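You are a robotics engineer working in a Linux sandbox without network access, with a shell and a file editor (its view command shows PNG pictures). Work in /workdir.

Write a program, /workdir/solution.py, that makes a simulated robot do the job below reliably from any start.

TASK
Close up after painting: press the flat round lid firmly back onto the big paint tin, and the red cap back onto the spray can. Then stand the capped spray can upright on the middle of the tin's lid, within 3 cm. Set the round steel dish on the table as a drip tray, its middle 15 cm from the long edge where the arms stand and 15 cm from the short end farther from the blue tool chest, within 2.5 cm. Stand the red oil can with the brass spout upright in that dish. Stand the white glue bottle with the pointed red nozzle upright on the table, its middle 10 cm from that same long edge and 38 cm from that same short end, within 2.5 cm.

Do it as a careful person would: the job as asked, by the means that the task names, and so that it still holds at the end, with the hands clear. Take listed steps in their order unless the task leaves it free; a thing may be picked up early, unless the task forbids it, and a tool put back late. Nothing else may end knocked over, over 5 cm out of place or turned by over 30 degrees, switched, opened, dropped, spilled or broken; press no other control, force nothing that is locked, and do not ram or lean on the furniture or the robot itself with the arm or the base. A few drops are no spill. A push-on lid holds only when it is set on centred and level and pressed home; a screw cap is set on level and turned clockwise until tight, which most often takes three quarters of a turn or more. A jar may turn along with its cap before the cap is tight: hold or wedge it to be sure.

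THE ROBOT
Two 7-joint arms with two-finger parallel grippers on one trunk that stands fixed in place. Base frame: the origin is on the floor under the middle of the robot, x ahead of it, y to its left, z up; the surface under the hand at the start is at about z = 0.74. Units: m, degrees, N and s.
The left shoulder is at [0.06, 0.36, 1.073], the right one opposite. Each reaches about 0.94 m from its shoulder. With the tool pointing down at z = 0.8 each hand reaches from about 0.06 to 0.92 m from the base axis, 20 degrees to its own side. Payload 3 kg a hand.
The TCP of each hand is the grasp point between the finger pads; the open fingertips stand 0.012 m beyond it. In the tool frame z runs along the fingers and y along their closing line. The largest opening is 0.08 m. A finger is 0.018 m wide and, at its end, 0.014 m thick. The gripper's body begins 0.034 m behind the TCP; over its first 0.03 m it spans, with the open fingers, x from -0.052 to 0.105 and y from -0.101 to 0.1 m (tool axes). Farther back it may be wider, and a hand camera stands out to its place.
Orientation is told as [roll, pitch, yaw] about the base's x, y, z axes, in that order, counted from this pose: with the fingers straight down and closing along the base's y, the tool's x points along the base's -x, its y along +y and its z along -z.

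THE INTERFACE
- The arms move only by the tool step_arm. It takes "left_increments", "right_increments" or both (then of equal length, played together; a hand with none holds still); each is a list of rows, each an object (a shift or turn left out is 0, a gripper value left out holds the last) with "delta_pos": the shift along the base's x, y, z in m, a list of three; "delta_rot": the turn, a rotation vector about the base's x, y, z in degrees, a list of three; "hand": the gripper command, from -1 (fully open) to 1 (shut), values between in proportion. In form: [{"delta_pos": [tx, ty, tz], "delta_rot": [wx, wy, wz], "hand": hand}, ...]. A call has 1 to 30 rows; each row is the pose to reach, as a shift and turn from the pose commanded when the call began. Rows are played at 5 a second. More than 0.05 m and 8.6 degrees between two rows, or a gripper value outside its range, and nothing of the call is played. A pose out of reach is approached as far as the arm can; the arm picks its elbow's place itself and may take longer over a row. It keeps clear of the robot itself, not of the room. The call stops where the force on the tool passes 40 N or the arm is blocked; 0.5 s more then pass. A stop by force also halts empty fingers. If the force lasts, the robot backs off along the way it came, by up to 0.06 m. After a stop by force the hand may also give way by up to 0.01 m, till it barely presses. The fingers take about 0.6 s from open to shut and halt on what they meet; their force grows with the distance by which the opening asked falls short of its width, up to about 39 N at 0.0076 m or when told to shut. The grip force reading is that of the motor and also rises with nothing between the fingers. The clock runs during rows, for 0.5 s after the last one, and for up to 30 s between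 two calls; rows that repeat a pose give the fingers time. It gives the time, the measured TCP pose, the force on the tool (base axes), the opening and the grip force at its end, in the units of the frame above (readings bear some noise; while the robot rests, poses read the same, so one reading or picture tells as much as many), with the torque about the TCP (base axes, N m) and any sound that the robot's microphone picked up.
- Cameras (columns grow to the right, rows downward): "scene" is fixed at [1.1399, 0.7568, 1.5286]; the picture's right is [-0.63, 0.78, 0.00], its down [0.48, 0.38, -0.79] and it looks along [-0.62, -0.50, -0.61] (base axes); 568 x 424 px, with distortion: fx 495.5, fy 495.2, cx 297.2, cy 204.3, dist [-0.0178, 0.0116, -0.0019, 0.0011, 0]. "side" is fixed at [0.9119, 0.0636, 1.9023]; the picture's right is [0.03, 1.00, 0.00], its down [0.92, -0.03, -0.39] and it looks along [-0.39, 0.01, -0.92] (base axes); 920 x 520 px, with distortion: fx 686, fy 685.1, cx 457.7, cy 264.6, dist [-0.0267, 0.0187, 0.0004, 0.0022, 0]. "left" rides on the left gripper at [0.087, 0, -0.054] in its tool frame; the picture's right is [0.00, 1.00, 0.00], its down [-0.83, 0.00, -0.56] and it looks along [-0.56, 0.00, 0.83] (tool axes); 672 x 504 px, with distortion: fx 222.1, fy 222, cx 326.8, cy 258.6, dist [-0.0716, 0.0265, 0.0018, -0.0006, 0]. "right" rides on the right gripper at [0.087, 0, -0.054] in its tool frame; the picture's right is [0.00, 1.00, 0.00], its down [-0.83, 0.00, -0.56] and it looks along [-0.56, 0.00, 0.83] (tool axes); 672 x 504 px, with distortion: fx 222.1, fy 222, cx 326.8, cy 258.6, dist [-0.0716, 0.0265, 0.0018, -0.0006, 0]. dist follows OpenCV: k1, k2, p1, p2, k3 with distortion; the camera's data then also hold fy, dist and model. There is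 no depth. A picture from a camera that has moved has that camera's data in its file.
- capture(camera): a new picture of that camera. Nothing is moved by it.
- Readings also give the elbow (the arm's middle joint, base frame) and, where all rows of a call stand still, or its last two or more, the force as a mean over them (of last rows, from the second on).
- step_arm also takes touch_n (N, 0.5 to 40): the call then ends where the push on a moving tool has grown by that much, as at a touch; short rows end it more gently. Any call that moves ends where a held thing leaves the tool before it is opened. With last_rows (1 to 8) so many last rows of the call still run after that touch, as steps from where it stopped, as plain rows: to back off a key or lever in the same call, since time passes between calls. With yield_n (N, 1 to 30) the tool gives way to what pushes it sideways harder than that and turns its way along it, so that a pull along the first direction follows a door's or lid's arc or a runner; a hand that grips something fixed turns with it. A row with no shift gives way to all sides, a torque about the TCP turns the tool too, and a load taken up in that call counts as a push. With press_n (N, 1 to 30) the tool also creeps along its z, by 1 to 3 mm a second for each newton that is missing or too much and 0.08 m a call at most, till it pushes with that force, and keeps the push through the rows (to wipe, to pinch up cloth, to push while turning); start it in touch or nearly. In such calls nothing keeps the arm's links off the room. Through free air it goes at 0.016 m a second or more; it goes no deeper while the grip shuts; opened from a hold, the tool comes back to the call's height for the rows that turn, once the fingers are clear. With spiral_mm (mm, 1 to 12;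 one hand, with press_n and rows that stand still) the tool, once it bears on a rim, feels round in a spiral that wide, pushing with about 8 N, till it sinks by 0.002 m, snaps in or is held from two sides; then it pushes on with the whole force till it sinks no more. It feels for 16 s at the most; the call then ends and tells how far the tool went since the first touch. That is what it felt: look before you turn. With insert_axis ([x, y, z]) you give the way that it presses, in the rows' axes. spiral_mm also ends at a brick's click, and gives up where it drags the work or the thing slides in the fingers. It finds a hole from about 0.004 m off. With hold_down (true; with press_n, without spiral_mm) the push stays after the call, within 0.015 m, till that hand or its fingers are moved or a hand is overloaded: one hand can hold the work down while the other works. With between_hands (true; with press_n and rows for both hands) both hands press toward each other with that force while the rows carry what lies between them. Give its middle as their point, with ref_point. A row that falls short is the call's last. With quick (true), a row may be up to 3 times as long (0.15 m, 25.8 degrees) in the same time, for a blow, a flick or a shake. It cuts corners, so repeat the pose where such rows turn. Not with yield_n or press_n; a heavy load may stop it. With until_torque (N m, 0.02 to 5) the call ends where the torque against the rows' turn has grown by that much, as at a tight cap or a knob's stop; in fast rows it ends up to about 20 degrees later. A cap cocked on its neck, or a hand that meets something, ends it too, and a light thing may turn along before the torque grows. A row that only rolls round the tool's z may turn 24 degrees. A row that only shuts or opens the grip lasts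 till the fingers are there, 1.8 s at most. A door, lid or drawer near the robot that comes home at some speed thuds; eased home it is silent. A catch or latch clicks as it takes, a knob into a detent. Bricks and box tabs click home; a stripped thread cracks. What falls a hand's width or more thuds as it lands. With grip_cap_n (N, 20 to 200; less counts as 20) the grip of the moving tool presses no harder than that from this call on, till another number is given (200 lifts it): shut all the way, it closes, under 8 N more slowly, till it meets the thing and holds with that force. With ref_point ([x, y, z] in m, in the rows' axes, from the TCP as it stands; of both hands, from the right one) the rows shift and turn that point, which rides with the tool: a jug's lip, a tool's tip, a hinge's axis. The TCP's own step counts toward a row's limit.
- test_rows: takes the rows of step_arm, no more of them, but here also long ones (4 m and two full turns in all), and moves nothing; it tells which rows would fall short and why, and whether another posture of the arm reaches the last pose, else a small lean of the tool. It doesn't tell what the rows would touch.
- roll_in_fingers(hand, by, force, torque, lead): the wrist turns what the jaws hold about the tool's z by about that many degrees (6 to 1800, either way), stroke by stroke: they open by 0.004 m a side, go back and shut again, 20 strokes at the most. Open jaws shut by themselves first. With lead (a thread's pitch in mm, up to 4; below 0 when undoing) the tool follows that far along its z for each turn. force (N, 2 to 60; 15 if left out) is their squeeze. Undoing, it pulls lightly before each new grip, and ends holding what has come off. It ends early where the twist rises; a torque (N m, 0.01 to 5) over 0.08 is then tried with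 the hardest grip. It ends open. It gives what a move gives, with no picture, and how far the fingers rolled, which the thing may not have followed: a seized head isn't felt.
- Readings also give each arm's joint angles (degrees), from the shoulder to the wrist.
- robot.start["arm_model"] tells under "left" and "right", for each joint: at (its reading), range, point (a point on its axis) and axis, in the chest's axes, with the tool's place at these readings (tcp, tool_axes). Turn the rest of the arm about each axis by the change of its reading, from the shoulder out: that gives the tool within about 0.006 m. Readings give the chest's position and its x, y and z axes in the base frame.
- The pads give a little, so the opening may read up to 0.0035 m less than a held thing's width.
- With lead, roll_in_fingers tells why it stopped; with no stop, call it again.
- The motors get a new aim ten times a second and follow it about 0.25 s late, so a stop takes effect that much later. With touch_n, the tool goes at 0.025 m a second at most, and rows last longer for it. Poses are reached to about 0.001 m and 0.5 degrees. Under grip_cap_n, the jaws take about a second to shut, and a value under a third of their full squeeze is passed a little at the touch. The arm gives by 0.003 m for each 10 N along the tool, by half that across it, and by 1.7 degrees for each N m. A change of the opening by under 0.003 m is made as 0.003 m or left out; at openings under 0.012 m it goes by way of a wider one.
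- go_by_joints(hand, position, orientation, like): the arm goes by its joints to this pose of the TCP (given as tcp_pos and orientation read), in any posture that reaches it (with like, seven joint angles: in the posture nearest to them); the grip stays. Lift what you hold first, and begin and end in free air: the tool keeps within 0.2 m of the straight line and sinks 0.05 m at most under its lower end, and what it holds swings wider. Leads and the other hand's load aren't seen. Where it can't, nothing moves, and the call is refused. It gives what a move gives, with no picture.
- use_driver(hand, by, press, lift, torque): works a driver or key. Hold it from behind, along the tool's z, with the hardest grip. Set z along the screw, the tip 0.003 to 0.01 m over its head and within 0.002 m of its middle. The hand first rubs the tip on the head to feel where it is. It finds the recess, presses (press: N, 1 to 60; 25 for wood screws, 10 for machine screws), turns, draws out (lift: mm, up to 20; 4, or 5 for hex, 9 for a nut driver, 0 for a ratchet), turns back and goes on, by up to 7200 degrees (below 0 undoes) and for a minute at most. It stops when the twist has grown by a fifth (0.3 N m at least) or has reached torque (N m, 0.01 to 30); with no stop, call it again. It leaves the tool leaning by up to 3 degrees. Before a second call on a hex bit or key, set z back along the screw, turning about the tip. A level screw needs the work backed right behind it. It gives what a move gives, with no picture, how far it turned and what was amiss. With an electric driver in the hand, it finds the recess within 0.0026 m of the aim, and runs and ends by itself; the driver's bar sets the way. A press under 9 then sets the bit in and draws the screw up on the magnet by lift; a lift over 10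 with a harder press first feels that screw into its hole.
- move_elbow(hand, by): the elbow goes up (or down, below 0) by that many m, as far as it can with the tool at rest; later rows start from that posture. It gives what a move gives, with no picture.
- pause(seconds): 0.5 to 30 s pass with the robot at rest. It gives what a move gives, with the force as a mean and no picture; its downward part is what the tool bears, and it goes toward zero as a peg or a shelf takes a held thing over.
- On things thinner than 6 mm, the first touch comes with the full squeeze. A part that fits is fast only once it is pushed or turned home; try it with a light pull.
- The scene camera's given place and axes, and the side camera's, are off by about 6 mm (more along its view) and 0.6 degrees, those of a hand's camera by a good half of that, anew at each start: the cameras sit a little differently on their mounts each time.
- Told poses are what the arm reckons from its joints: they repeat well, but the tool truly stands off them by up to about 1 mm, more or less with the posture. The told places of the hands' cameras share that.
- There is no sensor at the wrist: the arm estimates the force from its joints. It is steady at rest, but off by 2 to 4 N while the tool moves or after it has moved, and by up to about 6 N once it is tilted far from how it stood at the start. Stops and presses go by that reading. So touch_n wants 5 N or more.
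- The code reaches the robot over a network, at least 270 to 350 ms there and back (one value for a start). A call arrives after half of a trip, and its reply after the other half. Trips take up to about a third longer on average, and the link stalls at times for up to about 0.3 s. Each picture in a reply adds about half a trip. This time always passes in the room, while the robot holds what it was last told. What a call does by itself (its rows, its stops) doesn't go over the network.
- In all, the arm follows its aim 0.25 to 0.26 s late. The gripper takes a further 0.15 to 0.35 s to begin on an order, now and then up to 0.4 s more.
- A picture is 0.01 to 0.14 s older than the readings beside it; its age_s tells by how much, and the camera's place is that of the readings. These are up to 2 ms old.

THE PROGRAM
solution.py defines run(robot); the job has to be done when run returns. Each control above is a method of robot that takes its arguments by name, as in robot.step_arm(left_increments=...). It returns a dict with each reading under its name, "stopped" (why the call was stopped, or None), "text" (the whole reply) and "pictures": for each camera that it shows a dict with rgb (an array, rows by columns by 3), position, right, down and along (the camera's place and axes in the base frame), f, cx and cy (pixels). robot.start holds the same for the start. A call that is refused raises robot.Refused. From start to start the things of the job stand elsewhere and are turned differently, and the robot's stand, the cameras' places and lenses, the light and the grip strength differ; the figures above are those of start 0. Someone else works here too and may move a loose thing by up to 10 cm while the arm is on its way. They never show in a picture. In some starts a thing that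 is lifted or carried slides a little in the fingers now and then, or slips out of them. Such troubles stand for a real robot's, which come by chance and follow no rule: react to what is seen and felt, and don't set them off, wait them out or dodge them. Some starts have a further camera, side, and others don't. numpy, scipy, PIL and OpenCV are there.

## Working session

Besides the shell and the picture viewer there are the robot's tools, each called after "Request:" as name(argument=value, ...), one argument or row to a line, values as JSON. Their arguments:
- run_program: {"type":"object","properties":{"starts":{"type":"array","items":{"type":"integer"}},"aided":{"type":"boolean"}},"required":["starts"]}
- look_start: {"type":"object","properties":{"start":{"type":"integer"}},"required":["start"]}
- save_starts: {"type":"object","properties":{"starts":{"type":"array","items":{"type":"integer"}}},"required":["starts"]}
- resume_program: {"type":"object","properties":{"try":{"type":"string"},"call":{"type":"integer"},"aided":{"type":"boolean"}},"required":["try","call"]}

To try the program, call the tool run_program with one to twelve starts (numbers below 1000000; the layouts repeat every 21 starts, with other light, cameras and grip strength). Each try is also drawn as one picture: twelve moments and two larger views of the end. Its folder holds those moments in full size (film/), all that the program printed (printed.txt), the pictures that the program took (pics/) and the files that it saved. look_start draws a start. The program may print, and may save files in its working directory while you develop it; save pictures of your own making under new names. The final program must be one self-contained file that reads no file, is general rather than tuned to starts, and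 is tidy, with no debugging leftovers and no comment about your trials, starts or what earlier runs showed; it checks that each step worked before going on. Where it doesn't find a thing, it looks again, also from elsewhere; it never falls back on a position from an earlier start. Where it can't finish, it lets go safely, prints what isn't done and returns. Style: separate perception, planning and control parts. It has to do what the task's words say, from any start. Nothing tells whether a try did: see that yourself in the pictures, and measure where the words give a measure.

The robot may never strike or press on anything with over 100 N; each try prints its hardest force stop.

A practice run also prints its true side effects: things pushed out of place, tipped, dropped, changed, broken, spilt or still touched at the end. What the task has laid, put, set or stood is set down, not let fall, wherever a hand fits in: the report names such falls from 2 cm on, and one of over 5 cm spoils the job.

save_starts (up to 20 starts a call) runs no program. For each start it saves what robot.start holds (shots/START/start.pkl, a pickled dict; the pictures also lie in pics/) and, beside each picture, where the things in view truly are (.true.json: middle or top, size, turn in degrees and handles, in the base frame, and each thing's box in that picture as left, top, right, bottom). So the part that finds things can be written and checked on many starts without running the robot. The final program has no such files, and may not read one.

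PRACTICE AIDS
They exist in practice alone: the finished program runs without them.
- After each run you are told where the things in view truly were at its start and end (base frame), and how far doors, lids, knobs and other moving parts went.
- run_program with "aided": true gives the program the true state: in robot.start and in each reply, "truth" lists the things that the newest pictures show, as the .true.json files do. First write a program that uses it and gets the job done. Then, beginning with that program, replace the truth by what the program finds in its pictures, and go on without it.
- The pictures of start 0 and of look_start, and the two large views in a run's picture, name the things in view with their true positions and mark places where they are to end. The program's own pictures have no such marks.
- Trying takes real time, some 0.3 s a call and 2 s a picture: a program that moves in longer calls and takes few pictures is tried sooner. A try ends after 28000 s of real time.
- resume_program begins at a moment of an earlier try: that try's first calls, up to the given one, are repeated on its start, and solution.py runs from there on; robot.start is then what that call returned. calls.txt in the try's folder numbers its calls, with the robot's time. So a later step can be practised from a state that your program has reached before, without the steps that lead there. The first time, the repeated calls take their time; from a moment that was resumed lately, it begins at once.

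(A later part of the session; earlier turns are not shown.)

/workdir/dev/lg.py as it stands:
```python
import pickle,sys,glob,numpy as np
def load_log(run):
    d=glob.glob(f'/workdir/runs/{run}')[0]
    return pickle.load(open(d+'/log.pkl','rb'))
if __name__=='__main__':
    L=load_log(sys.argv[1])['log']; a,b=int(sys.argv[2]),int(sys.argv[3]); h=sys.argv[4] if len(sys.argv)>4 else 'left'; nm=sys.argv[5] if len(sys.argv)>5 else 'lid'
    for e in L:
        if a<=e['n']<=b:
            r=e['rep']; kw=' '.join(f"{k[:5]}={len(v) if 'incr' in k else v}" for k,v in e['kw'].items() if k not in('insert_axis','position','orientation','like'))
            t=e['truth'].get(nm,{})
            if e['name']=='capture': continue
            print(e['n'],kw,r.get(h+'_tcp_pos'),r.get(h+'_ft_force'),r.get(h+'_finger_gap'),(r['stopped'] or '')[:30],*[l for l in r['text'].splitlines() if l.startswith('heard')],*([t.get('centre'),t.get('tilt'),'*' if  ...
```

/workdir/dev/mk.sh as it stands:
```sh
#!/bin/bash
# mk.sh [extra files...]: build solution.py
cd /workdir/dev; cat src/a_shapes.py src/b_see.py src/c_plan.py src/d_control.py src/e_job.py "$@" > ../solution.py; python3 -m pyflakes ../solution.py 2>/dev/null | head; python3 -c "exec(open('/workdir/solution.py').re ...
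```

```bash
cd /workdir/dev; python3 lg.py 053_start130 212 300 right glue | cut -c1-150 | grep -v "left_=" ; grep -n "glue" ../runs/053_start130/say.txt | grep -v SIGHT | cut -c1-190 | tail -32
```

```text
212 right=13 [0.7702, 0.168, 0.9604] [-0.6, -0.5, 0.9] 0.0689 
216 right=4 [0.7701, 0.1667, 0.9203] [0.4, -0.8, 3.3] 0.0689 
220 right=9 touch=6.0 [0.7701, 0.1672, 0.8808] [0.1, -0.7, 2.8] 0.0689 
221 right=1 [0.7694, 0.1673, 0.8801] [-1.2, -1.0, 1.5] 0.0292 
222 right=27 [0.695, 0.1222, 0.9098] [-0.4, 0.5, 0.8] 0.0 stopped in row 11 (right hand)
223 right=1 [0.6952, 0.1223, 0.9102] [-0.4, -0.4, 2.4] 0.069 
224 right=5 [0.6947, 0.122, 0.9603] [1.0, -0.2, 1.3] 0.069 
225 secon=2 [0.6948, 0.1219, 0.9598] [0.7, 0.3, 1.6] 0.069 
229 right=7 [0.7244, 0.1405, 0.9602] [-1.0, -0.2, 1.2] 0.069 
233 right=4 [0.7254, 0.141, 0.9208] [0.2, 0.1, 0.8] 0.069 
237 right=9 touch=6.0 [0.7253, 0.1407, 0.8805] [-0.3, -1.9, 2.7] 0.069 
238 right=1 [0.7252, 0.1408, 0.8804] [-0.3, -1.2, 2.0] 0.0292 
239 right=23 [0.697, 0.1228, 0.9101] [0.0, 0.1, 1.1] 0.0 stopped in row 6 (right hand):
240 right=1 [0.697, 0.1228, 0.9101] [0.0, -1.6, 1.9] 0.0691 
241 right=5 [0.6968, 0.1225, 0.9598] [-0.5, -0.2, 0.8] 0.0691 
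242 secon=2 [0.697, 0.1224, 0.9597] [-0.5, -0.2, 0.9] 0.0691 
246 right=4 [0.7265, 0.1401, 0.9596] [-1.8, -2.1, 0.2] 0.0691 
250 right=4 [0.727, 0.1394, 0.9206] [-0.5, -0.7, 1.1] 0.0691 
254 right=9 touch=6.0 [0.7272, 0.1399, 0.8806] [-0.4, -1.1, 1.4] 0.0691 
255 right=1 [0.727, 0.14, 0.8806] [-0.8, -1.1, 1.4] 0.029 
256 right=23 [0.6844, 0.1134, 0.9113] [1.2, -1.7, 3.5] 0.0108 stopped in row 8 (right hand):
257 right=1 [0.6843, 0.1132, 0.9112] [1.3, -1.7, 1.5] 0.0691 
258 right=5 [0.6837, 0.1133, 0.961] [0.3, -0.3, -0.1] 0.0691 
259 secon=2 [0.6838, 0.1134, 0.9608] [0.3, -0.3, -0.1] 0.0691 
263 right=3 [0.7025, 0.1261, 0.9601] [-0.6, -0.9, 0.3] 0.0691 
267 right=4 [0.7037, 0.1268, 0.9203] [-1.3, -1.6, 4.5] 0.0691 
271 right=9 touch=6.0 [0.7029, 0.1272, 0.8806] [0.2, -0.5, 2.3] 0.0691 
272 right=1 [0.7029, 0.127, 0.8806] [-0.4, -0.5, 2.5] 0.0289 
273 right=20 [0.6805, 0.1132, 0.9099] [1.1, -1.2, 0.9] 0.0124 stopped in row 6 (right hand):
274 right=1 [0.6807, 0.1135, 0.9098] [0.0, -0.2, 1.1] 0.0691 
275 right=5 [0.6803, 0.113, 0.96] [-0.2, -0.7, 0.9] 0.0691 
276 secon=2 [0.6803, 0.1131, 0.96] [0.3, -1.0, 0.9] 0.0691 
280 right=2 [0.6904, 0.1203, 0.9606] [-0.8, -1.7, 1.6] 0.0691 
284 right=4 [0.6904, 0.1201, 0.9207] [-0.4, -0.9, 2.8] 0.0691 
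288 right=9 touch=6.0 [0.6907, 0.1205, 0.8806] [-1.1, -1.1, 0.8] 0.0691 
289 right=1 [0.6905, 0.1205, 0.8808] [-0.9, -1.1, 1.5] 0.0289 
290 right=18 [0.5331, 0.0234, 0.9114] [0.6, -0.9, -2.5] 0.0289 
294 right=1 [0.5326, 0.0253, 0.9114] [-0.7, -1.2, -1.6] 0.0289 
295 right=16 touch=6.0 [0.5321, 0.0261, 0.8809] [-0.7, -1.3, -1.9] 0.0289 stopped in row 13 (right hand)
296 right=1 [0.5323, 0.026, 0.8811] [-1.6, -0.8, 0.5] 0.0689 
297 right=6 [0.532, 0.0252, 0.961] [-0.6, 0.3, 0.1] 0.0689 
71:[215 434.3] bring/pick glue True [1.45, 1.48, 0.29, 0.21] [0.7698 0.1671 0.74  ] tilt 0 d [-0.1 -1.  -0. ]
75:[219 439.4] bring/pick glue True [1.54, 1.55, 0.52, 1.2] [0.7699 0.1672 0.74  ] tilt 0 d [ 0.1  0.1 -0. ]
78:[222 450.9] *** Trouble: the glue left the right hand
79:[228 457.2] find_lost_things glue True [-0.06, 1.83, 0.49, 0.53, 0.75, 0.87, 0.57] [0.7248 0.1409 0.74  ] tilt 0
81:[232 472.3] bring/pick glue True [1.84, 1.84, 0.46, 0.48] [0.725  0.1408 0.74  ] tilt 0 d [ 0.2 -0.1  0. ]
83:[236 476.3] bring/pick glue True [1.84, 1.84, 0.51, 0.35] [0.7253 0.141  0.74  ] tilt 0 d [0.3 0.2 0. ]
84:[239 485.4] *** Trouble: the glue left the right hand
85:[245 491.7] find_lost_things glue True [-0.3, 1.8, 0.48, 0.43, 0.81, 0.89, 0.86] [0.7273 0.1397 0.74  ] tilt 0
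87:[249 505.6] bring/pick glue True [1.78, 1.79, 0.5, 0.43] [0.7275 0.1396 0.74  ] tilt 0 d [ 0.2 -0.1  0. ]
89:[253 510.0] bring/pick glue True [1.8, 1.82, 0.4, 0.35] [0.7273 0.1394 0.74  ] tilt 0 d [-0.2 -0.2 -0. ]
90:[256 519.6] *** Trouble: the glue left the right hand
91:[262 526.1] find_lost_things glue True [1.66, 1.91, 0.58, 1.89, 0.87, 0.8, 0.92] [0.703  0.1265 0.74  ] tilt 0
93:[266 540.3] bring/pick glue True [1.83, 1.83, 0.44, 0.11] [0.7031 0.1266 0.74  ] tilt 0 d [ 0.1  0.2 -0. ]
95:[270 544.5] bring/pick glue True [1.84, 1.84, 0.48, 0.23] [0.7033 0.1265 0.74  ] tilt 0 d [ 0.2 -0.1  0. ]
97:[273 553.5] *** Trouble: the glue left the right hand
98:[279 560.0] find_lost_things glue True [1.86, 1.86, 0.55, 0.18, 0.77, 0.95, 0.82] [0.6909 0.1204 0.74  ] tilt 0
100:[283 574.1] bring/pick glue True [1.79, 1.79, 0.49, 0.12] [0.6907 0.1202 0.74  ] tilt 0 d [-0.2 -0.2 -0. ]
102:[287 578.2] bring/pick glue True [1.85, 1.85, 0.55, 0.33] [0.6911 0.12   0.74  ] tilt 0 d [ 0.3 -0.2  0. ]
104:[293 589.9] bring glue True [1.73, 1.73, 1.63] [0.533  0.0236 0.7701] tilt 1 d [-0.3  0.4 -0.5]
109:[300 601.4] leave glue True [1.9, 1.89, 1.9, 0.37] [0.5341 0.0232 0.74  ] tilt 0 d [ 0.7 -0.6  0. ]
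114:[305 609.5] inspect glue True [1.43, 1.45, 0.39, 1.43] [0.5339 0.0226 0.74  ] tilt 0 d [-0.2 -0.7  0. ]
```

```bash
cd /workdir/dev; cat slipstat.py; grep -h "left the" ../runs/*/printed.txt | sed 's/^[0-9]* //' | sort | uniq -c; for d in ../runs/0[2-5]*; do n=$(grep -c "left the" $d/printed.txt 2>/dev/null); [ "$n" -gt 1 ] && echo $d $n; done
```

```text
import sys,glob,pickle,numpy as np
from scipy.spatial.transform import Rotation
for d in sorted(sum((glob.glob(f'/workdir/runs/{r}') for r in sys.argv[1:]),[])):
    try: P=pickle.load(open(d+'/log.pkl','rb'))
    except Exception: continue
    L=P['log'] if isinstance(P,dict) else P
    for i,e in enumerate(L):
        if 'held thing left' in (e['rep'].get('stopped') or '') and e.get('load'):
            h=next(iter(e['load'])); n,foot,axes=e['load'][h]; r=e['rep']
            R=Rotation.from_euler('xyz',r[h+'_orientation'],degrees=True).as_matrix()@np.diag([-1,1,-1]); f=np.array(r[h+'_tcp_pos'])+R@foot
            aft=None
            for k in range(i+4,min(len(L),i+40)):
                if n in L[k].get('belief',{}): aft=L[k]['belief'][n]; break
            print(d.split('/')[-1],e['n'],n,'height %.3f'%(f[2]-0.74),*(['tilt %.0f'%np.degrees(np.arccos(np.clip(aft[1][2,2],-1,1))),'off %.3f'%np.linalg.norm((aft[0]-f)[:2])] if aft else []))
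      1 !! right t 32.2 [0.5672, -0.0449, 0.8761] [0.3, -34.6, 56.7] F [0.7, -0.9, -0.6] gap 0.0119 39.1 ['stopped in row 2 (right hand): the held thing left the tool; the commanded pose is now the measured one']
      2 TROUBLE stand_can the can left the left hand
      1 TROUBLE stand_glue the glue left the left hand
      1 TROUBLE stand_oil the oil left the right hand
      1 Trouble: the can left the right hand
     10 Trouble: the cap left the left hand
      6 Trouble: the cap left the right hand
     11 Trouble: the capped can left the left hand
      3 Trouble: the dish left the right hand
     14 Trouble: the glue left the left hand
     12 Trouble: the glue left the right hand
     11 Trouble: the oil left the right hand
      1 [261 465.8] TROUBLE stand_glue the glue left the left hand
      1 lift right t 32.2 [0.5672, -0.0449, 0.8761] [0.3, -34.6, 56.7] F [0.7, -0.9, -0.6] gap 0.0119 39.1 ['stopped in row 2 (right hand): the held thing left the tool; the commanded pose is now the measured one']
../runs/023_start0 2
../runs/027_start55 2
../runs/027_start57 2
../runs/029_start74 2
../runs/030_start80 2
../runs/031_start7 2
../runs/031_start9 3
../runs/036_start101 2
../runs/049_start126 3
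../runs/053_start130 5
../runs/053_start141 2
```

```bash
cd /workdir/dev; sed -n 1,330p src/b_see.py
```

```text
# ======================================================================================
# Perception
# ======================================================================================

TINTS = ("red", "sage", "green", "brass")

# What each thing looks like: profiles turned about its axis, from the foot up and round the top.
# A row is (radius, height, colour of the band up to the next row), in mm. Colours outside TINTS
# say only where there is an edge. Each profile comes with the share to which it is flattened.
TIN_WALL = [(73.5, 3, "label"), (73.5, 125, "?"), (73.5, 139, "green"), (73.7, 151.5, "steel"), (74.3, 155.5, "steel")]
CAN_WALL = [(0, 4, "steel"), (32, 4, "label"), (32, 120, "?"), (32, 131, "red"), (32, 144.5, "steel")]
PROFILES = {
    "tin": [(1, TIN_WALL + [(67.7, 155, "steel"), (68, 134, "sage"), (0, 134, "")])],
    "lid": [(1, [(72.5, 1, "steel"), (71.5, 3, "steel"), (64, 2.5, "face"), (22.5, 2, "sage"), (0, 2, "")])],
    "closed tin": [(1, TIN_WALL + [(71.5, 160.5, "steel"), (64, 160, "face"), (22.5, 159.5, "sage"), (0, 159.5, "")])],
    "cap": [(1, [(0, 0, "red"), (32.3, 0, "red"), (32, 47.5, "red"), (29.2, 51, "red"), (0, 51, "")])],
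    "can": [(1, CAN_WALL + [(31.7, 147, "steel"), (23, 161, "steel"), (15, 166, "steel"), (7.5, 166, "steel"),
                            (7.5, 178.5, "steel"), (0, 178.5, "")])],
    "capped can": [(1, CAN_WALL[:4] + [(32.3, 148, "red"), (32, 195.5, "red"), (29.2, 199, "red"), (0, 199, "")])],
    "dish": [(1, [(62.5, 6, "steel"), (73.5, 38, "steel"), (75, 41, "steel"), (71.7, 41, "steel"),
                  (63, 11, "floor"), (0, 11, "")])],
    "oil": [(1, [(0, 1, "red"), (38.3, 1, "red"), (38.3, 68, "red"), (19, 98, "brass"), (20, 99, "brass"),
                 (19.5, 110, "brass"), (8.5, 114, "brass"), (8, 130, "")])],
    "glue": [(0.64, [(33.3, 2.5, "white"), (33.5, 13, "label"), (33.7, 84, "white"), (34, 95, "white"),
                     (17.5, 125, "?"), (14, 130, "")]),
             (1, [(14.3, 133, "red"), (14, 148.5, "red"), (7, 150, "red"), (3, 175, "")])],
}
SPOUT_RADIUS = 0.004
TINT_AXES = np.array([(2, -1, -1), (-5, 9, -4), (-4, 7, -3), (2, 1, -3)])
TINT_WEIGHT = {"tin": 1, "lid": 6, "closed tin": 4, "cap": 1, "can": 3, "capped can": 2, "dish": 1, "oil": 1, "glue": 4}
# The least likeness that counts as seeing a thing.
FAIR_LIKENESS = {"tin": 0.36, "lid": 0.45, "closed tin": 0.28, "cap": 0.55, "can": 0.33, "capped can": 0.42,
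                 "dish": 0.42, "oil": 0.35, "glue": 0.33}

MAP_LOW, MAP_HIGH, MAP_STEP = np.array([0.1, -1.7]), np.array([1.7, 1.7]), 0.004
REACH = 1.0

# How far a fit may shift (x, y, z) and turn (radians about x, y, z) what it fits.
STANDING = (0.02, 0.02, 1e-6, 1e-6, 1e-6, 0.3)
LOOSE = (0.002, 0.002, 0.002, 0.02, 0.02, 0.02)
MOUNT_PLAY = np.array([0.003, 0.003, 0.004, 0.006, 0.006, 0.006])


def ramp(value, low, high):
    return np.clip((value - low) / (high - low), 0, 1)


def sample(image, pixels):
    """The image's values at these (column, row) places, interpolated."""
    flat = pixels.reshape(-1, 2).astype(np.float32)
    padded = np.resize(flat, (len(flat) // 1024 + 1, 1024, 2))
    values = cv2.remap(image, padded, None, cv2.INTER_LINEAR, borderMode=cv2.BORDER_REPLICATE)
    return values.reshape(-1, *image.shape[2:])[:len(flat)].reshape(pixels.shape[:-1] + image.shape[2:])


def white_of(rgb):
    """The colour of the lit table: the lightest and coolest of the smooth, nearly grey areas."""
    small = cv2.resize(rgb, None, fx=0.25, fy=0.25, interpolation=cv2.INTER_AREA).astype(np.float32)
    level = small.max(2)
    rough = cv2.morphologyEx(level, cv2.MORPH_GRADIENT, np.ones((3, 3)))
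    plain = (rough < 0.1 * level + 4) & (level < 252) & (small.min(2) > 0.8 * level)
    greys = small[plain] if plain.any() else small.reshape(-1, 3)
    coolness = greys[:, 2] - 0.5 * greys[:, 0]
    return np.median(greys[coolness >= np.percentile(coolness, 80)], axis=0)


@dataclass(eq=False)
class Camera:
    """What is learnt about a camera: its whites, and its shift and turn (radians) on its mount."""
    whites: list = field(default_factory=list)
    offset: np.ndarray = field(default_factory=lambda: np.zeros(6))


class View:
    """One picture: its geometry, its colours, the directions of its edges and what the robot hides."""

    def __init__(self, picture, camera, on_hand, robot_balls):
        self.camera, self.on_hand = camera, on_hand
        self.told_eye = np.array(picture["position"])
        self.told_axes = Rotation.from_matrix([picture[key] for key in ("right", "down", "along")]).as_matrix()
        self.focal = np.array([picture["f"], picture.get("fy", picture["f"])])
        self.centre = np.array([picture["cx"], picture["cy"]])
        self.distortion = picture.get("dist", [0.0] * 5)
        camera.whites.append(white_of(picture["rgb"]))
        self.colours = cv2.GaussianBlur(picture["rgb"] / np.median(camera.whites, axis=0), (0, 0), 0.7)
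        self.colours = self.colours.astype(np.float32)
        self.tints = self.find_tints()
        self.grain = self.find_grain()
        self.clear = self.find_clear(robot_balls)

    def find_tints(self):
        red, green, blue = cv2.split(cv2.GaussianBlur(self.colours, (0, 0), 0.7))
        level = np.maximum(np.maximum(red, green), blue) + 0.05
        warm, yellow = (red - green) / level, (green - blue) / level
        return np.dstack([
            ramp(warm, 0.2, 0.45) * ramp(yellow, 0.2, 0.1),
            ramp(warm, -0.02, -0.07) * ramp(yellow, 0.03, 0.08) * ramp(warm, -0.28, -0.18) * ramp(level, 0.25, 0.4),
            ramp(warm, -0.05, -0.15) * ramp(yellow, 0.05, 0.15),
            ramp(yellow, 0.15, 0.24) * ramp(warm, 0.05, 0.12) * ramp(warm, 0.42, 0.3)])

    def find_grain(self):
        """The edges' direction as a doubled angle, with a length near 1 on a clean edge."""
        across, down = (cv2.Sobel(self.colours, cv2.CV_32F, *order, scale=1 / 8) for order in ((1, 0), (0, 1)))
        xx, xy, yy = (cv2.GaussianBlur((a * b).sum(2), (0, 0), 1.5)
                      for a, b in ((across, across), (across, down), (down, down)))
        return np.dstack([xx - yy, 2 * xy]) / (xx + yy + 1e-3)[..., None]

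    def find_clear(self, robot_balls):
        """How far each pixel sees before it meets the robot."""
        clear = np.zeros(self.colours.shape[:2], np.float32)
        clear[3:-3, 3:-3] = 10
        if self.on_hand:
            clear[int(self.centre[1] + 0.74 * self.focal[1]):] = 0
        pixels, depths = self.project(robot_balls[:, :3])
        ranges, robot = np.linalg.norm(robot_balls[:, :3] - self.eye, axis=1), clear.copy()
        for ball in np.argsort(-ranges):
            if depths[ball] > 1.5 * robot_balls[ball, 3] and pixels[ball, 0] > -1e3:
                radius = self.focal[0] * robot_balls[ball, 3] * ranges[ball] / depths[ball] ** 2
                cv2.circle(robot, tuple(map(int, pixels[ball])), int(radius) + 4, ranges[ball], cv2.FILLED)
        return np.minimum(clear, robot)

    @property
    def eye(self):
        return self.told_eye + self.camera.offset[:3] @ self.told_axes

    def project(self, points):
        """Pixels and depths; what lies behind the camera or far outside its view lands far off."""
        axes = Rotation.from_rotvec(-self.camera.offset[3:]).as_matrix() @ self.told_axes
        local = (points - self.eye) @ axes.T
        depth = np.maximum(local[..., 2], 1e-3)
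        x, y = local[..., 0] / depth, local[..., 1] / depth
        k1, k2, p1, p2, k3 = self.distortion
        r2 = x * x + y * y
        scale = 1 + r2 * (k1 + r2 * (k2 + r2 * k3)) + 2 * (p1 * y + p2 * x)
        pixels = np.stack([x * scale + p2 * r2, y * scale + p1 * r2], axis=-1) * self.focal + self.centre
        pixels[r2 > 5] = -1e4
        return pixels, depth

    def sees(self, points, pixels):
        return sample(self.clear, pixels) > np.linalg.norm(points - self.eye, axis=-1)

    def trace(self, points, tangents):
        """For points on edges: pixels, the edges' outward normals, pixels per metre, and which are in view."""
        pixels, depth = self.project(points)
        run = unit(self.project(points + 1e-3 * tangents)[0] - pixels)
        return pixels, run[..., ::-1] * [-1, 1], self.focal[0] / depth, self.sees(points, pixels)

    def edge_evidence(self, pixels, normals, reach, tints):
        """From -1 to 1: how much these look like edges, with the given tint (-1: any) on the inner side."""
        step = normals * reach[..., None]
        change = sample(self.tints, pixels - step) - sample(self.tints, pixels + step)
        tinted = np.take_along_axis(change, np.maximum(tints, 0)[..., None], axis=-1)[..., 0]
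        grain, x, y = sample(self.grain, pixels), normals[..., 0], normals[..., 1]
        return np.where(tints >= 0, tinted, grain[..., 0] * (x * x - y * y) + grain[..., 1] * 2 * x * y)


def band_edges(rows, index, eyes, spacing):
    """The two sides and the two rims of one band of a profile: (points, tangents, seen) for each."""
    def facing(band, rays):
        (r0, z0), (r1, z1) = rows[band][:2], rows[band + 1][:2]
        return (z1 - z0) * ((eyes * rays).sum(-1) - r0) > (r1 - r0) * (eyes[..., 2] - z0)

    (r0, z0, colour), (r1, z1, _) = rows[index:index + 2]
    if z1 - z0 > 0.004:
        count = int(np.ceil(np.hypot(r1 - r0, z1 - z0) / spacing))
        shares = ((np.arange(count) + 0.5) / count)[:, None]
        cosine = (r0 + (r1 - r0) / (z1 - z0) * (eyes[..., 2] - z0)) / (np.hypot(eyes[..., 0], eyes[..., 1]) + 1e-9)
        for side in (1, -1):
            rays = heading(bearing(eyes) + side * np.degrees(np.arccos(np.clip(cosine, -1, 1))))
            slope = (r1 - r0) * rays + (z1 - z0) * UP
            yield r0 * rays + z0 * UP + shares * slope, side * unit(slope), np.abs(cosine) < 0.95
    for radius, z, neighbour, side in ((r0, z0, index - 1, 1), (r1, z1, index + 1, -1)):
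        if radius > 0.005:
            count = max(6, int(2 * np.pi * radius / spacing))
            rays = heading(np.arange(count) * 360 / count)[None]
            seen = facing(index, rays)
            if 0 <= neighbour < len(rows) - 1:
                other = rows[neighbour][2]
                if other == colour or "?" in (colour, other) or (colour not in TINTS and (other in TINTS or side < 0)):
                    seen &= ~facing(neighbour, rays)
            yield radius * rays + z * UP, side * np.cross(UP, rays), seen


def outline(name, eyes, spacing):
    """A thing's edges in its own frame, seen from each of the eyes: points, tangents, tints and which show."""
    pieces = []
    eyes = eyes[:, None]
    for flatness, profile in PROFILES[name]:
        rows, squash = [(r / 1000, z / 1000, colour) for r, z, colour in profile], np.array([1, flatness, 1])
        rim_radius, rim_height, _ = max(reversed(rows), key=lambda row: row[1])
        for index, (_, z, colour) in enumerate(rows[:-1]):
            for points, tangents, seen in band_edges(rows, index, eyes / squash, spacing):
                if max(row[1] for row in rows[:index + 1]) == rim_height:
                    share = (rim_height - points[..., 2:]) / np.maximum(eyes[..., 2:] - points[..., 2:], 1e-6)
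                    through_mouth = level_distance(points, share * (points - eyes)) < rim_radius + 0.001
                    seen = seen & (through_mouth | (share[..., 0] == 0))
                pieces.append((points * squash, tangents * squash, colour, seen))
    if name == "oil":
        line = spread_line(np.c_[SPOUT[:, 0], 0 * SPOUT[:, 0], SPOUT[:, 1]], spacing)
        middles, runs = (line[1:] + line[:-1]) / 2, unit(np.diff(line, axis=0))
        aside = unit(np.cross(runs, eyes - middles))
        pieces += [(middles + side * SPOUT_RADIUS * aside, side * runs, "brass", True) for side in (1, -1)]
    columns = [[], [], [], []]
    for points, tangents, colour, seen in pieces:
        shape = (len(eyes), points.shape[-2])
        tint = TINTS.index(colour) if colour in TINTS else -1
        for column, value, tail in zip(columns, (points, tangents, tint, seen), ((3,), (3,), (), ())):
            column.append(np.broadcast_to(value, shape + tail))
    return [np.concatenate(column, axis=1) for column in columns]


def spread_line(line, spacing):
    lengths = np.r_[0, np.cumsum(np.linalg.norm(np.diff(line, axis=0), axis=1))]
    stations = np.linspace(0, lengths[-1], 2 + int(lengths[-1] / spacing))
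    return np.stack([np.interp(stations, lengths, column) for column in line.T], axis=1)


def hidden(points, eye, things):
    """Which of the points lie behind one of the things, seen from the eye."""
    rays, ranges = unit(points - eye), np.linalg.norm(points - eye, axis=1)
    behind = np.zeros(len(points), bool)
    for a, b, radius in (rod for thing in things for rod in thing.rods()):
        middle, axis, half = (a + b) / 2 - eye, unit(b - a), np.linalg.norm(b - a) / 2
        near = np.flatnonzero((rays @ middle) ** 2 > middle @ middle - half ** 2 - radius ** 2)
        rise, height = rays[near] @ axis + 1e-9, middle @ axis
        slant = np.maximum(1 - rise ** 2, 1e-9)
        closest = (rays[near] @ middle - rise * height) / slant
        chord = np.sqrt(np.maximum(closest ** 2 - (middle @ middle - height ** 2 - radius ** 2) / slant, 0))
        enters = np.maximum(closest - chord, height / rise - half / np.abs(rise))
        leaves = np.minimum(closest + chord, height / rise + half / np.abs(rise))
        behind[near] |= np.maximum(enters, 0) < np.minimum(leaves, ranges[near] - 0.002)
    return behind


def likeness(views, name, feet, axes, others=(), spacing=0.03, reach=0.005):
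    """For each pose of a thing: how well the views show it there (0 to 1), and how many outlines' worth they see."""
    total, sight = np.zeros((2, len(feet)))
    for view in views:
        points, tangents, tints, seen = outline(name, np.einsum("hi,hij->hj", view.eye - feet, axes), spacing)
        pose = np.nonzero(seen)[0]
        points, tangents = ((part @ axes.transpose(0, 2, 1))[seen] for part in (points, tangents))
        pixels, normals, scale, in_view = view.trace(points + feet[pose], tangents)
        if others:
            in_view &= ~hidden(points + feet[pose], view.eye, others)
        evidence = view.edge_evidence(pixels, normals, np.maximum(reach * scale, 2), tints[seen])
        weights = np.where(tints[seen] >= 0, TINT_WEIGHT[name], 1)
        weights = in_view * weights / np.bincount(pose, weights, len(feet))[pose]
        total += np.bincount(pose, weights * evidence, len(feet))
        sight += np.bincount(pose, weights, len(feet))
    return total / (0.85 * sight + 0.15 * len(views)), sight


@dataclass(frozen=True, eq=False)
class Edges:
    """Edges found in a view: the thing's own points, the pixels they were seen at, normals and weights."""
    view: View
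    name: str
    points: np.ndarray
    pixels: np.ndarray
    normals: np.ndarray
    weights: np.ndarray


def find_edges(view, thing, others, slack):
    """Slide the thing's outline over the picture by up to slack, then snap each point to its edge."""
    eye = (view.eye - thing.foot) @ thing.axes
    points, tangents, tints, seen = (part[0] for part in outline(thing.name, eye[None], 0.004))
    placed = thing.foot + points @ thing.axes.T
    pixels, normals, scale, in_view = view.trace(placed, tangents @ thing.axes.T)
    seen = seen & in_view
    if seen.any():
        seen[seen] = ~hidden(placed[seen], view.eye, others)
    if seen.sum() < 12:
        return None
    points, pixels, normals, tints = points[seen], pixels[seen], normals[seen], tints[seen]
    doubt, scale = np.hypot(0.8, 0.0007 * scale[seen]), np.median(scale[seen])
    slide, snap = int(2 * slack * scale), int(2 * max(2.0, (0.001 + 0.3 * slack) * scale))
    middle = slide + snap + 4
    lines = pixels[:, None] + normals[:, None] * np.arange(-middle, middle + 1)[:, None] / 2
    strength = edge_strength(view, lines, tints)
    shifts = np.mgrid[-slide:slide + 1, -slide:slide + 1].reshape(2, -1).T[::1 + 2 * (slide > 12)]
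    shifts = shifts[np.linalg.norm(shifts, axis=1) <= slide]
    stations = middle + np.rint(normals @ shifts.T).astype(int)
    support = np.take_along_axis(ndimage.gaussian_filter1d(strength, snap / 2, axis=1), stations, axis=1).sum(0)
    away = (np.arange(2 * middle + 1) - stations[:, np.argmax(support), None]) / snap
    peaks = np.where((strength >= ndimage.maximum_filter1d(strength, 3, axis=1)) & (np.abs(away) <= 1), strength, 0)
    best, rank = np.argmax(peaks * (1 - 0.5 * away ** 2), axis=1), np.arange(len(points))
    before, weights, after = strength[rank, best - 1], peaks[rank, best], strength[rank, best + 1]
    fine = np.clip(0.5 * (after - before) / np.maximum(2 * weights - before - after, 1e-6), -0.5, 0.5)
    return Edges(view, thing.name, points, pixels + normals * (best + fine - middle)[:, None] / 2,
                 normals / doubt[:, None], weights * np.where(tints >= 0, TINT_WEIGHT[thing.name], 1))


def edge_strength(view, lines, tints):
    """Along lines of half-pixel steps that run outward across edges: how much each step is that edge."""
    def slope(values, blur):
        return ndimage.gaussian_filter1d(values, blur, axis=1, order=1, mode="nearest")

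    colours = sample(view.colours, lines)
    contrast = np.tanh(np.linalg.norm(slope(colours, 1), axis=2) / 0.03)
    tint = sample(view.tints, lines)[np.arange(len(lines)), :, np.maximum(tints, 0)]
    chroma = np.einsum("ksc,kc->ks", colours, TINT_AXES[np.maximum(tints, 0)])
    fading = np.tanh(-slope(chroma, 1.5) / 0.2) * ramp(-slope(tint, 4), 0.01, 0.05)
    return np.where(tints[:, None] >= 0, 2 * np.maximum(fading, 0), 0.5 * contrast)


def adjust(found, things, freedoms, cameras=()):
    """Move the things, and the cameras on their mounts, so that the outlines meet the edges found."""
    columns = {key: slice(6 * rank, 6 * rank + 6) for rank, key in enumerate((*freedoms, *cameras))}
    rates, misses, weights = [], [], []
    for edges in found:
        view, thing = edges.view, things[edges.name]
        arms = edges.points @ thing.axes.T
        pixels = view.project(thing.foot + arms + 1e-4 * np.eye(4, 3, -1)[:, None])[0]
        pull = ((pixels[1:] - pixels[0]) * edges.normals).sum(2).T / 1e-4
        rate = np.zeros((len(arms), 6 * len(columns)))
        if edges.name in columns:
            rate[:, columns[edges.name]] = np.hstack([pull, np.cross(arms, pull)])
        if view.camera in columns:
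            swing = np.cross(thing.foot + arms - view.eye, pull)
            rate[:, columns[view.camera]] = -np.hstack([pull @ view.told_axes.T, swing @ view.told_axes.T])
        rates.append(rate)
        misses.append(((edges.pixels - pixels[0]) * edges.normals).sum(1))
        weights.append(edges.weights * 40 / (40 + edges.weights.sum()))
    rates, misses, weights = np.vstack(rates), np.concatenate(misses), np.concatenate(weights)
    stiffness = np.concatenate([*freedoms.values(), *(MOUNT_PLAY for _ in cameras)]) ** -2.0
    bias = np.concatenate([np.zeros(6 * len(freedoms)), *(camera.offset for camera in cameras)])
    change = np.zeros(len(bias))
    for tolerance in (4, 2, 1, 0.7, 0.7):
        weighted = rates.T * weights / (1 + ((misses - rates @ change) / tolerance) ** 2)
```

```bash
cd /workdir/dev; sed -n 331,620p src/b_see.py; python3 slipstat.py '0[2-5]*' | grep " cap "
```

```text
        change = np.linalg.solve(weighted @ rates + np.diag(stiffness), weighted @ misses - stiffness * bias)
    for camera in cameras:
        camera.offset = camera.offset + change[columns[camera]]
    for name in freedoms:
        shift, turn = change[columns[name]].reshape(2, 3)
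        things[name] = Thing(name, things[name].foot + shift, turned(np.degrees(turn)) @ things[name].axes)


def fit(views, things, freedoms, cameras=()):
    """Fit the things named in freedoms to the views; changes things in place."""
    for slack in (0.008, 0.004, 0.002, 0.001):
        found = [find_edges(view, things[name], [thing for thing in things.values() if thing.name != name],
                            slack * (1 if view.on_hand or not cameras else 3))
                 for view in views for name in freedoms]
        found = [edges for edges in found if edges is not None]
        if found:
            adjust(found, things, freedoms, cameras)


def lattice(low, high, step):
    """Places on the table's plane, as rows by columns."""
    xs, ys = (np.arange(low[axis], high[axis] + step / 2, step) for axis in (0, 1))
    return np.stack(np.meshgrid(xs, ys, TABLE_Z, indexing="ij"), axis=-1)[:, :, 0]


def places_around(middle, radius, step):
    return at_height(lattice(middle - radius, middle + radius, step).reshape(-1, 3), middle[2])


def best_matches(views, name, feet, stances, others=()):
    """Of the poses (feet with their axes), those that the views show best: in that order, and well apart."""
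    scores = np.concatenate([likeness(views, name, feet[first:first + 1000], stances[first:first + 1000], others)[0]
                             for first in range(0, len(feet), 1000)])
    while np.isfinite(scores.max()):
        best = np.argmax(scores)
        yield Thing(name, feet[best], stances[best])
        scores[np.linalg.norm(feet - feet[best], axis=1) < 0.02] = -np.inf


def pairings(feet, stances):
    return np.repeat(feet, len(stances), axis=0), np.tile(stances, (len(feet), 1, 1))


def search(views, name, feet, stances, others=()):
    """The best matches of any foot with any stance; a thing that is not round is then also turned about its axis."""
    for thing in best_matches(views, name, *pairings(feet, stances), others) if len(feet) else ():
        if name in ("oil", "glue"):
            turns = pairings(places_around(thing.foot, 0.004, 0.004), thing.axes @ all_round(4))
            thing = next(best_matches(views, name, *turns, others))
        yield thing


def mosaic(views, places, measure, things=()):
    """A measure of the colours, laid out over a lattice and averaged over the views that see each of its places."""
    total, count = np.zeros((2, *places.shape[:2]))
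    for view in views:
        pixels = view.project(places)[0]
        seen = view.sees(places, pixels)
        seen[seen] = ~hidden(places[seen], view.eye, things)
        colours = sample(view.colours, pixels)
        level = colours.max(2)
        total += seen * measure(colours / (level[..., None] + 0.05), level)
        count += seen
    return total / np.maximum(count, 1)


def find_chest(views):
    """Where on the table's plane the tool chest shows, as the largest patch of strong blue; or None."""
    places = lattice((0, -3), (3, 3), 0.02)
    blue = mosaic(views, places, lambda hue, level: ramp(hue[..., 2] - hue[..., :2].max(2), 0.2, 0.3))
    blue = ndimage.gaussian_filter(blue, 6)
    return places.reshape(-1, 3)[np.argmax(blue)] if blue.max() > 0.3 else None


def find_table(views, chest):
    """The table's near long edge and its short end farther from the chest, or None."""
    places = lattice(MAP_LOW, MAP_HIGH, MAP_STEP)
    bare = mosaic(views, places, lambda hue, level: ramp(level * hue.min(2), 0.2, 0.9))
    slope = np.dstack([ndimage.gaussian_filter(bare, 1, order) for order in ((1, 0), (0, 1))])
    steep = np.linalg.norm(slope, axis=2) > 0.03

    def border(way):
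        """The line across this way where the bare table begins: the length seen of it, and how far out it lies."""
        rise, stations = np.histogram(places[steep] @ way, 4000, (-2, 2), weights=slope[steep] @ way[:2] * MAP_STEP)
        rise = ndimage.gaussian_filter1d(rise, 4) * 15
        return rise.max(), stations[np.argmax(rise)] + 0.0005

    inward = max(heading(np.arange(-20, 20, 0.1)), key=border)
    ends = [(along, *border(along)) for along in (np.cross(UP, inward), np.cross(inward, UP))]
    along, end_seen, end = max(ends, key=lambda option: chest @ option[0] - option[2])
    edge_seen, edge = border(inward)
    if edge_seen < 0.4 or end_seen < 0.15:
        return None
    return Table(edge * inward + end * along + TABLE_Z * UP, inward, along)


def find_clutter(views, table, things):
    """A map of the distance to whatever else lies on the table: what is darker or more coloured than a shadow."""
    places = lattice(MAP_LOW, MAP_HIGH, MAP_STEP)
    marked = mosaic(views, places, lambda hue, level: (level < 0.3) | (np.ptp(hue, axis=2) > 0.35), things) > 0.45
    marked &= np.minimum(*table.measure(places)) > 0.01
    for thing in things:
        marked &= level_distance(places, thing.foot) > radius_of(thing.name) + 0.012
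    return (ndimage.distance_transform_edt(~marked) * MAP_STEP - 0.004).astype(np.float32)


class World:
    """What is known about the table and the things on it."""

    def __init__(self):
        self.things, self.lost = {}, {}
        self.unconfirmed = set()
        self.table, self.clutter = None, np.ones((2, 2), np.float32)

    def thing(self, name):
        if name not in self.things:
            raise Trouble(f"there is no {name} in sight")
        return self.things[name]

    def others(self, name):
        return [thing for thing in self.things.values() if thing.name != name]

    @property
    def obstacles(self):
        return {**self.lost, **self.things}

    def believe(self, thing):
        self.things[thing.name] = thing
        self.lost.pop(thing.name, None)
        self.unconfirmed.discard(thing.name)

    def lose(self, name):
        """Stop trusting where a thing is; until it is found, its last place still counts as taken."""
        self.lost[name] = self.things.pop(name)

    def join(self, whole, body, cover):
        self.believe(replace(self.things.pop(body), name=whole))
        del self.things[cover]

    def split(self, whole, body, cover):
        if last := self.things.pop(whole, None) or self.lost.pop(whole, None):
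            self.lost.update({name: replace(last, name=name) for name in (body, cover)})

    def seat(self, name):
        """Where the foot of this thing belongs on its support."""
        support, height, _ = SEATS[name]
        return self.thing(support).point(0, height)

    def clutter_distance(self, points):
        return sample(self.clutter, (points[..., 1::-1] - MAP_LOW[::-1]) / MAP_STEP)

    def discover(self, views, chest):
        """Find the table and the things, and tune the cameras by them. Returns whether all were found."""
        self.things, self.lost, self.table = {}, {}, find_table(views, chest)
        if self.table is None:
            return False
        middle = self.table.place(0.3, 0.5)
        for name in ("lid", "tin", "oil", "can", "glue", "cap", "dish"):
            self.things[name] = next(search(views, name, self.standing_places(name, middle, 0.75, 0.008), [np.eye(3)]))
        cameras = list(dict.fromkeys(view.camera for view in views))
        fit(views, self.things, dict.fromkeys(self.things, STANDING), cameras)
        for name in [name for name, thing in self.things.items() if self.rate(views, thing)[0] < 1]:
            self.lose(name)
        self.table = find_table(views, chest) or self.table
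        self.clutter = find_clutter(views, self.table, self.things.values())
        return not self.lost

    def table_places(self, middle, radius, step):
        places = at_height(places_around(middle, radius, step), TABLE_Z)
        return places[(np.minimum(*self.table.measure(places)) > 0) & (places[:, 0] < REACH)]

    def standing_places(self, name, middle, radius, step):
        """Where near middle a thing could stand: on a free part of the table, or on its support."""
        feet = self.table_places(middle, radius, step)
        for other in self.others(name):
            apart = level_distance(feet, other.foot)
            support, height, seat_radius = SEATS.get(name, (None, 0, 0))
            seated = (apart < seat_radius) & (other.name == support)
            feet[seated, 2] = other.foot[2] + height
            if other.foot[2] < TABLE_Z + 0.005:
                feet = feet[seated | (apart > radius_of(name) + radius_of(other.name) - 0.02)]
        return feet

    def note_standing(self, thing):
        """Expect a thing just let go to have settled upright on what is under it."""
        foot = next(iter(self.standing_places(thing.name, thing.foot, 0, 1)), thing.foot)
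        self.believe(Thing(thing.name, foot, turned(thing.righting) @ thing.axes))
        self.unconfirmed.add(thing.name)

    def rate(self, views, thing):
        """How well the views show the thing (1 or more: it is there), and how much of it they see."""
        score, sight = likeness(views, thing.name, thing.foot[None], thing.axes[None], self.others(thing.name),
                                spacing=0.008, reach=0.004)
        return score[0] / FAIR_LIKENESS[thing.name], sight[0]

    def refined(self, views, guess, freedom=None):
        """The guess fitted to the views, and its rating."""
        things = {**self.things, guess.name: guess}
        fit(views, things, {guess.name: freedom or (STANDING if guess.tilt < 1 else LOOSE)})
        return things[guess.name], self.rate(views, things[guess.name])[0]

    def adopt(self, options, least_rating=1.0):
        """Believe the best rated of the options, if it is good enough; the first one has the benefit of the doubt."""
        thing, rating = max(options, key=lambda option: option[1] + 0.15 * (option is options[0]))
        if rating >= least_rating:
            self.believe(thing)
        return rating >= least_rating

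    def candidates(self, views, name, feet, stances):
        """The few likeliest of these poses, each refined and rated."""
        guesses = search(views, name, feet, stances, self.others(name))
        return [self.refined(views, guess) for guess in itertools.islice(guesses, 3)]

    def standing_near(self, views, name, middle, radius):
        return self.candidates(views, name, self.standing_places(name, middle, radius, 0.006), [np.eye(3)])

    def refresh(self, views, focus, held=None):
        """Measure the things in focus anew, and follow any other that has been moved.

        It is trouble if a thing in focus is gone. One that was seen in its place before, and that
        is now hidden or shows only faintly, is taken to be there still.
        """
        gone = []
        for name in sorted(self.things.keys() - {held}, key=lambda name: (name not in focus, name in SEATS, name)):
            thing = self.things[name]
            rating, sight = self.rate(views, thing)
            in_view = sight > 0.6
            if name in focus or (rating < 1 and in_view):
                stay = self.refined(views, thing) if name in focus else (thing, rating)
                found = self.adopt([stay, *self.standing_near(views, name, thing.foot, 0.14)])
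                if name in focus and not found and (name in self.unconfirmed or (in_view and stay[1] < 0.7)):
                    gone.append(name)
        for name in gone:
            self.lose(name)
        if gone:
            raise Trouble(f"not seen where expected: the {', the '.join(gone)}")

    def refresh_held(self, views, name, pose):
        """Measure how a thing lies in the tool at this pose. Returns whether it was seen.

        Most likely it has slid and swung between the pads; failing that, any turn is tried.
        """
        thing, closing = self.things[name], tool_axes(pose)[:, 1]
        slides = np.array([down * UP + ahead * unit(np.cross(UP, closing))
                           for down in np.arange(-0.036, 0.01, 0.004) for ahead in np.arange(-0.016, 0.017, 0.004)])
        swings = turned(np.outer(np.arange(-60, 61, 4), closing))
        any_turns = turned(list(itertools.product(range(-80, 81, 8), repeat=3)))
        unmoved = self.refined(views, thing, LOOSE)
        for shifts, turns in (pairings(slides, swings), pairings(np.zeros((1, 3)), any_turns)):
            feet = pose[:3] + turns @ (thing.foot - pose[:3]) + shifts
            guesses = itertools.islice(best_matches(views, name, feet, turns @ thing.axes, self.others(name)), 2)
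            if self.adopt([unmoved, *(self.refined(views, guess, LOOSE) for guess in guesses)]):
                return True
        return False

    def fallen_near(self, views, name, middle, radius):
        """Candidates that lie on the table or sit askew on their support."""
        feet = self.table_places(middle, radius, 0.01) + radius_of(name) * PROFILES[name][0][0] * UP
        options = self.candidates(views, name, feet, all_round(10) @ turned([90, 0, 0]))
        if name in ("cap", "oil") and SEATS[name][0] in self.things:
            for tilt in (12, 24, 38):
                feet = places_around(self.seat(name), 0.06, 0.006) + radius_of(name) * np.sin(np.radians(tilt)) * UP
                options += self.candidates(views, name, feet, all_round(30) @ turned([tilt, 0, 0]))
        return options

    def seek(self, views, name, radius, least_rating):
        """Look for a lost thing around where it was last, standing or fallen. Returns whether it was found.

        The spray can may still wear its cap, although that has come loose.
        """
        last = self.lost[name]
        options = [self.refined(views, last)]
        for guise in ("can", "capped can") if name == "can" else (name,):
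            options += self.standing_near(views, guise, last.foot, radius)
            if name not in ("tin", "closed tin", "lid", "dish"):
                options += self.fallen_near(views, guise, last.foot, radius)
        return self.adopt([(replace(thing, name=name), rating) for thing, rating in options], least_rating)


025_start19 76 cap height 0.091 tilt 0 off 0.001
027_start53 87 cap height 0.089 tilt 0 off 0.003
030_start55 84 cap height 0.113 tilt 0 off 0.041
031_start7 112 cap height 0.089 tilt 0 off 0.010
031_start7 129 cap height 0.076 tilt 0 off 0.049
031_start78 137 cap height 0.061 tilt 0 off 0.005
031_start9 96 cap height 0.240 tilt 0 off 0.008
037_start103 123 cap height 0.176 tilt 0 off 0.002
047_start1005 92 cap height 0.138
047_start1083 94 cap height 0.152 tilt 0 off 0.004
053_start130 110 cap height 0.090 tilt 0 off 0.026
```

```bash
cd /workdir/dev; ./mk.sh; awk 'length>120' ../solution.py; grep -n -i "truth\|open(\|pickle\|debug\|trial\|TODO" ../solution.py; cp ../solution.py solution_054.py
```

```text
1989 ../solution.py
```

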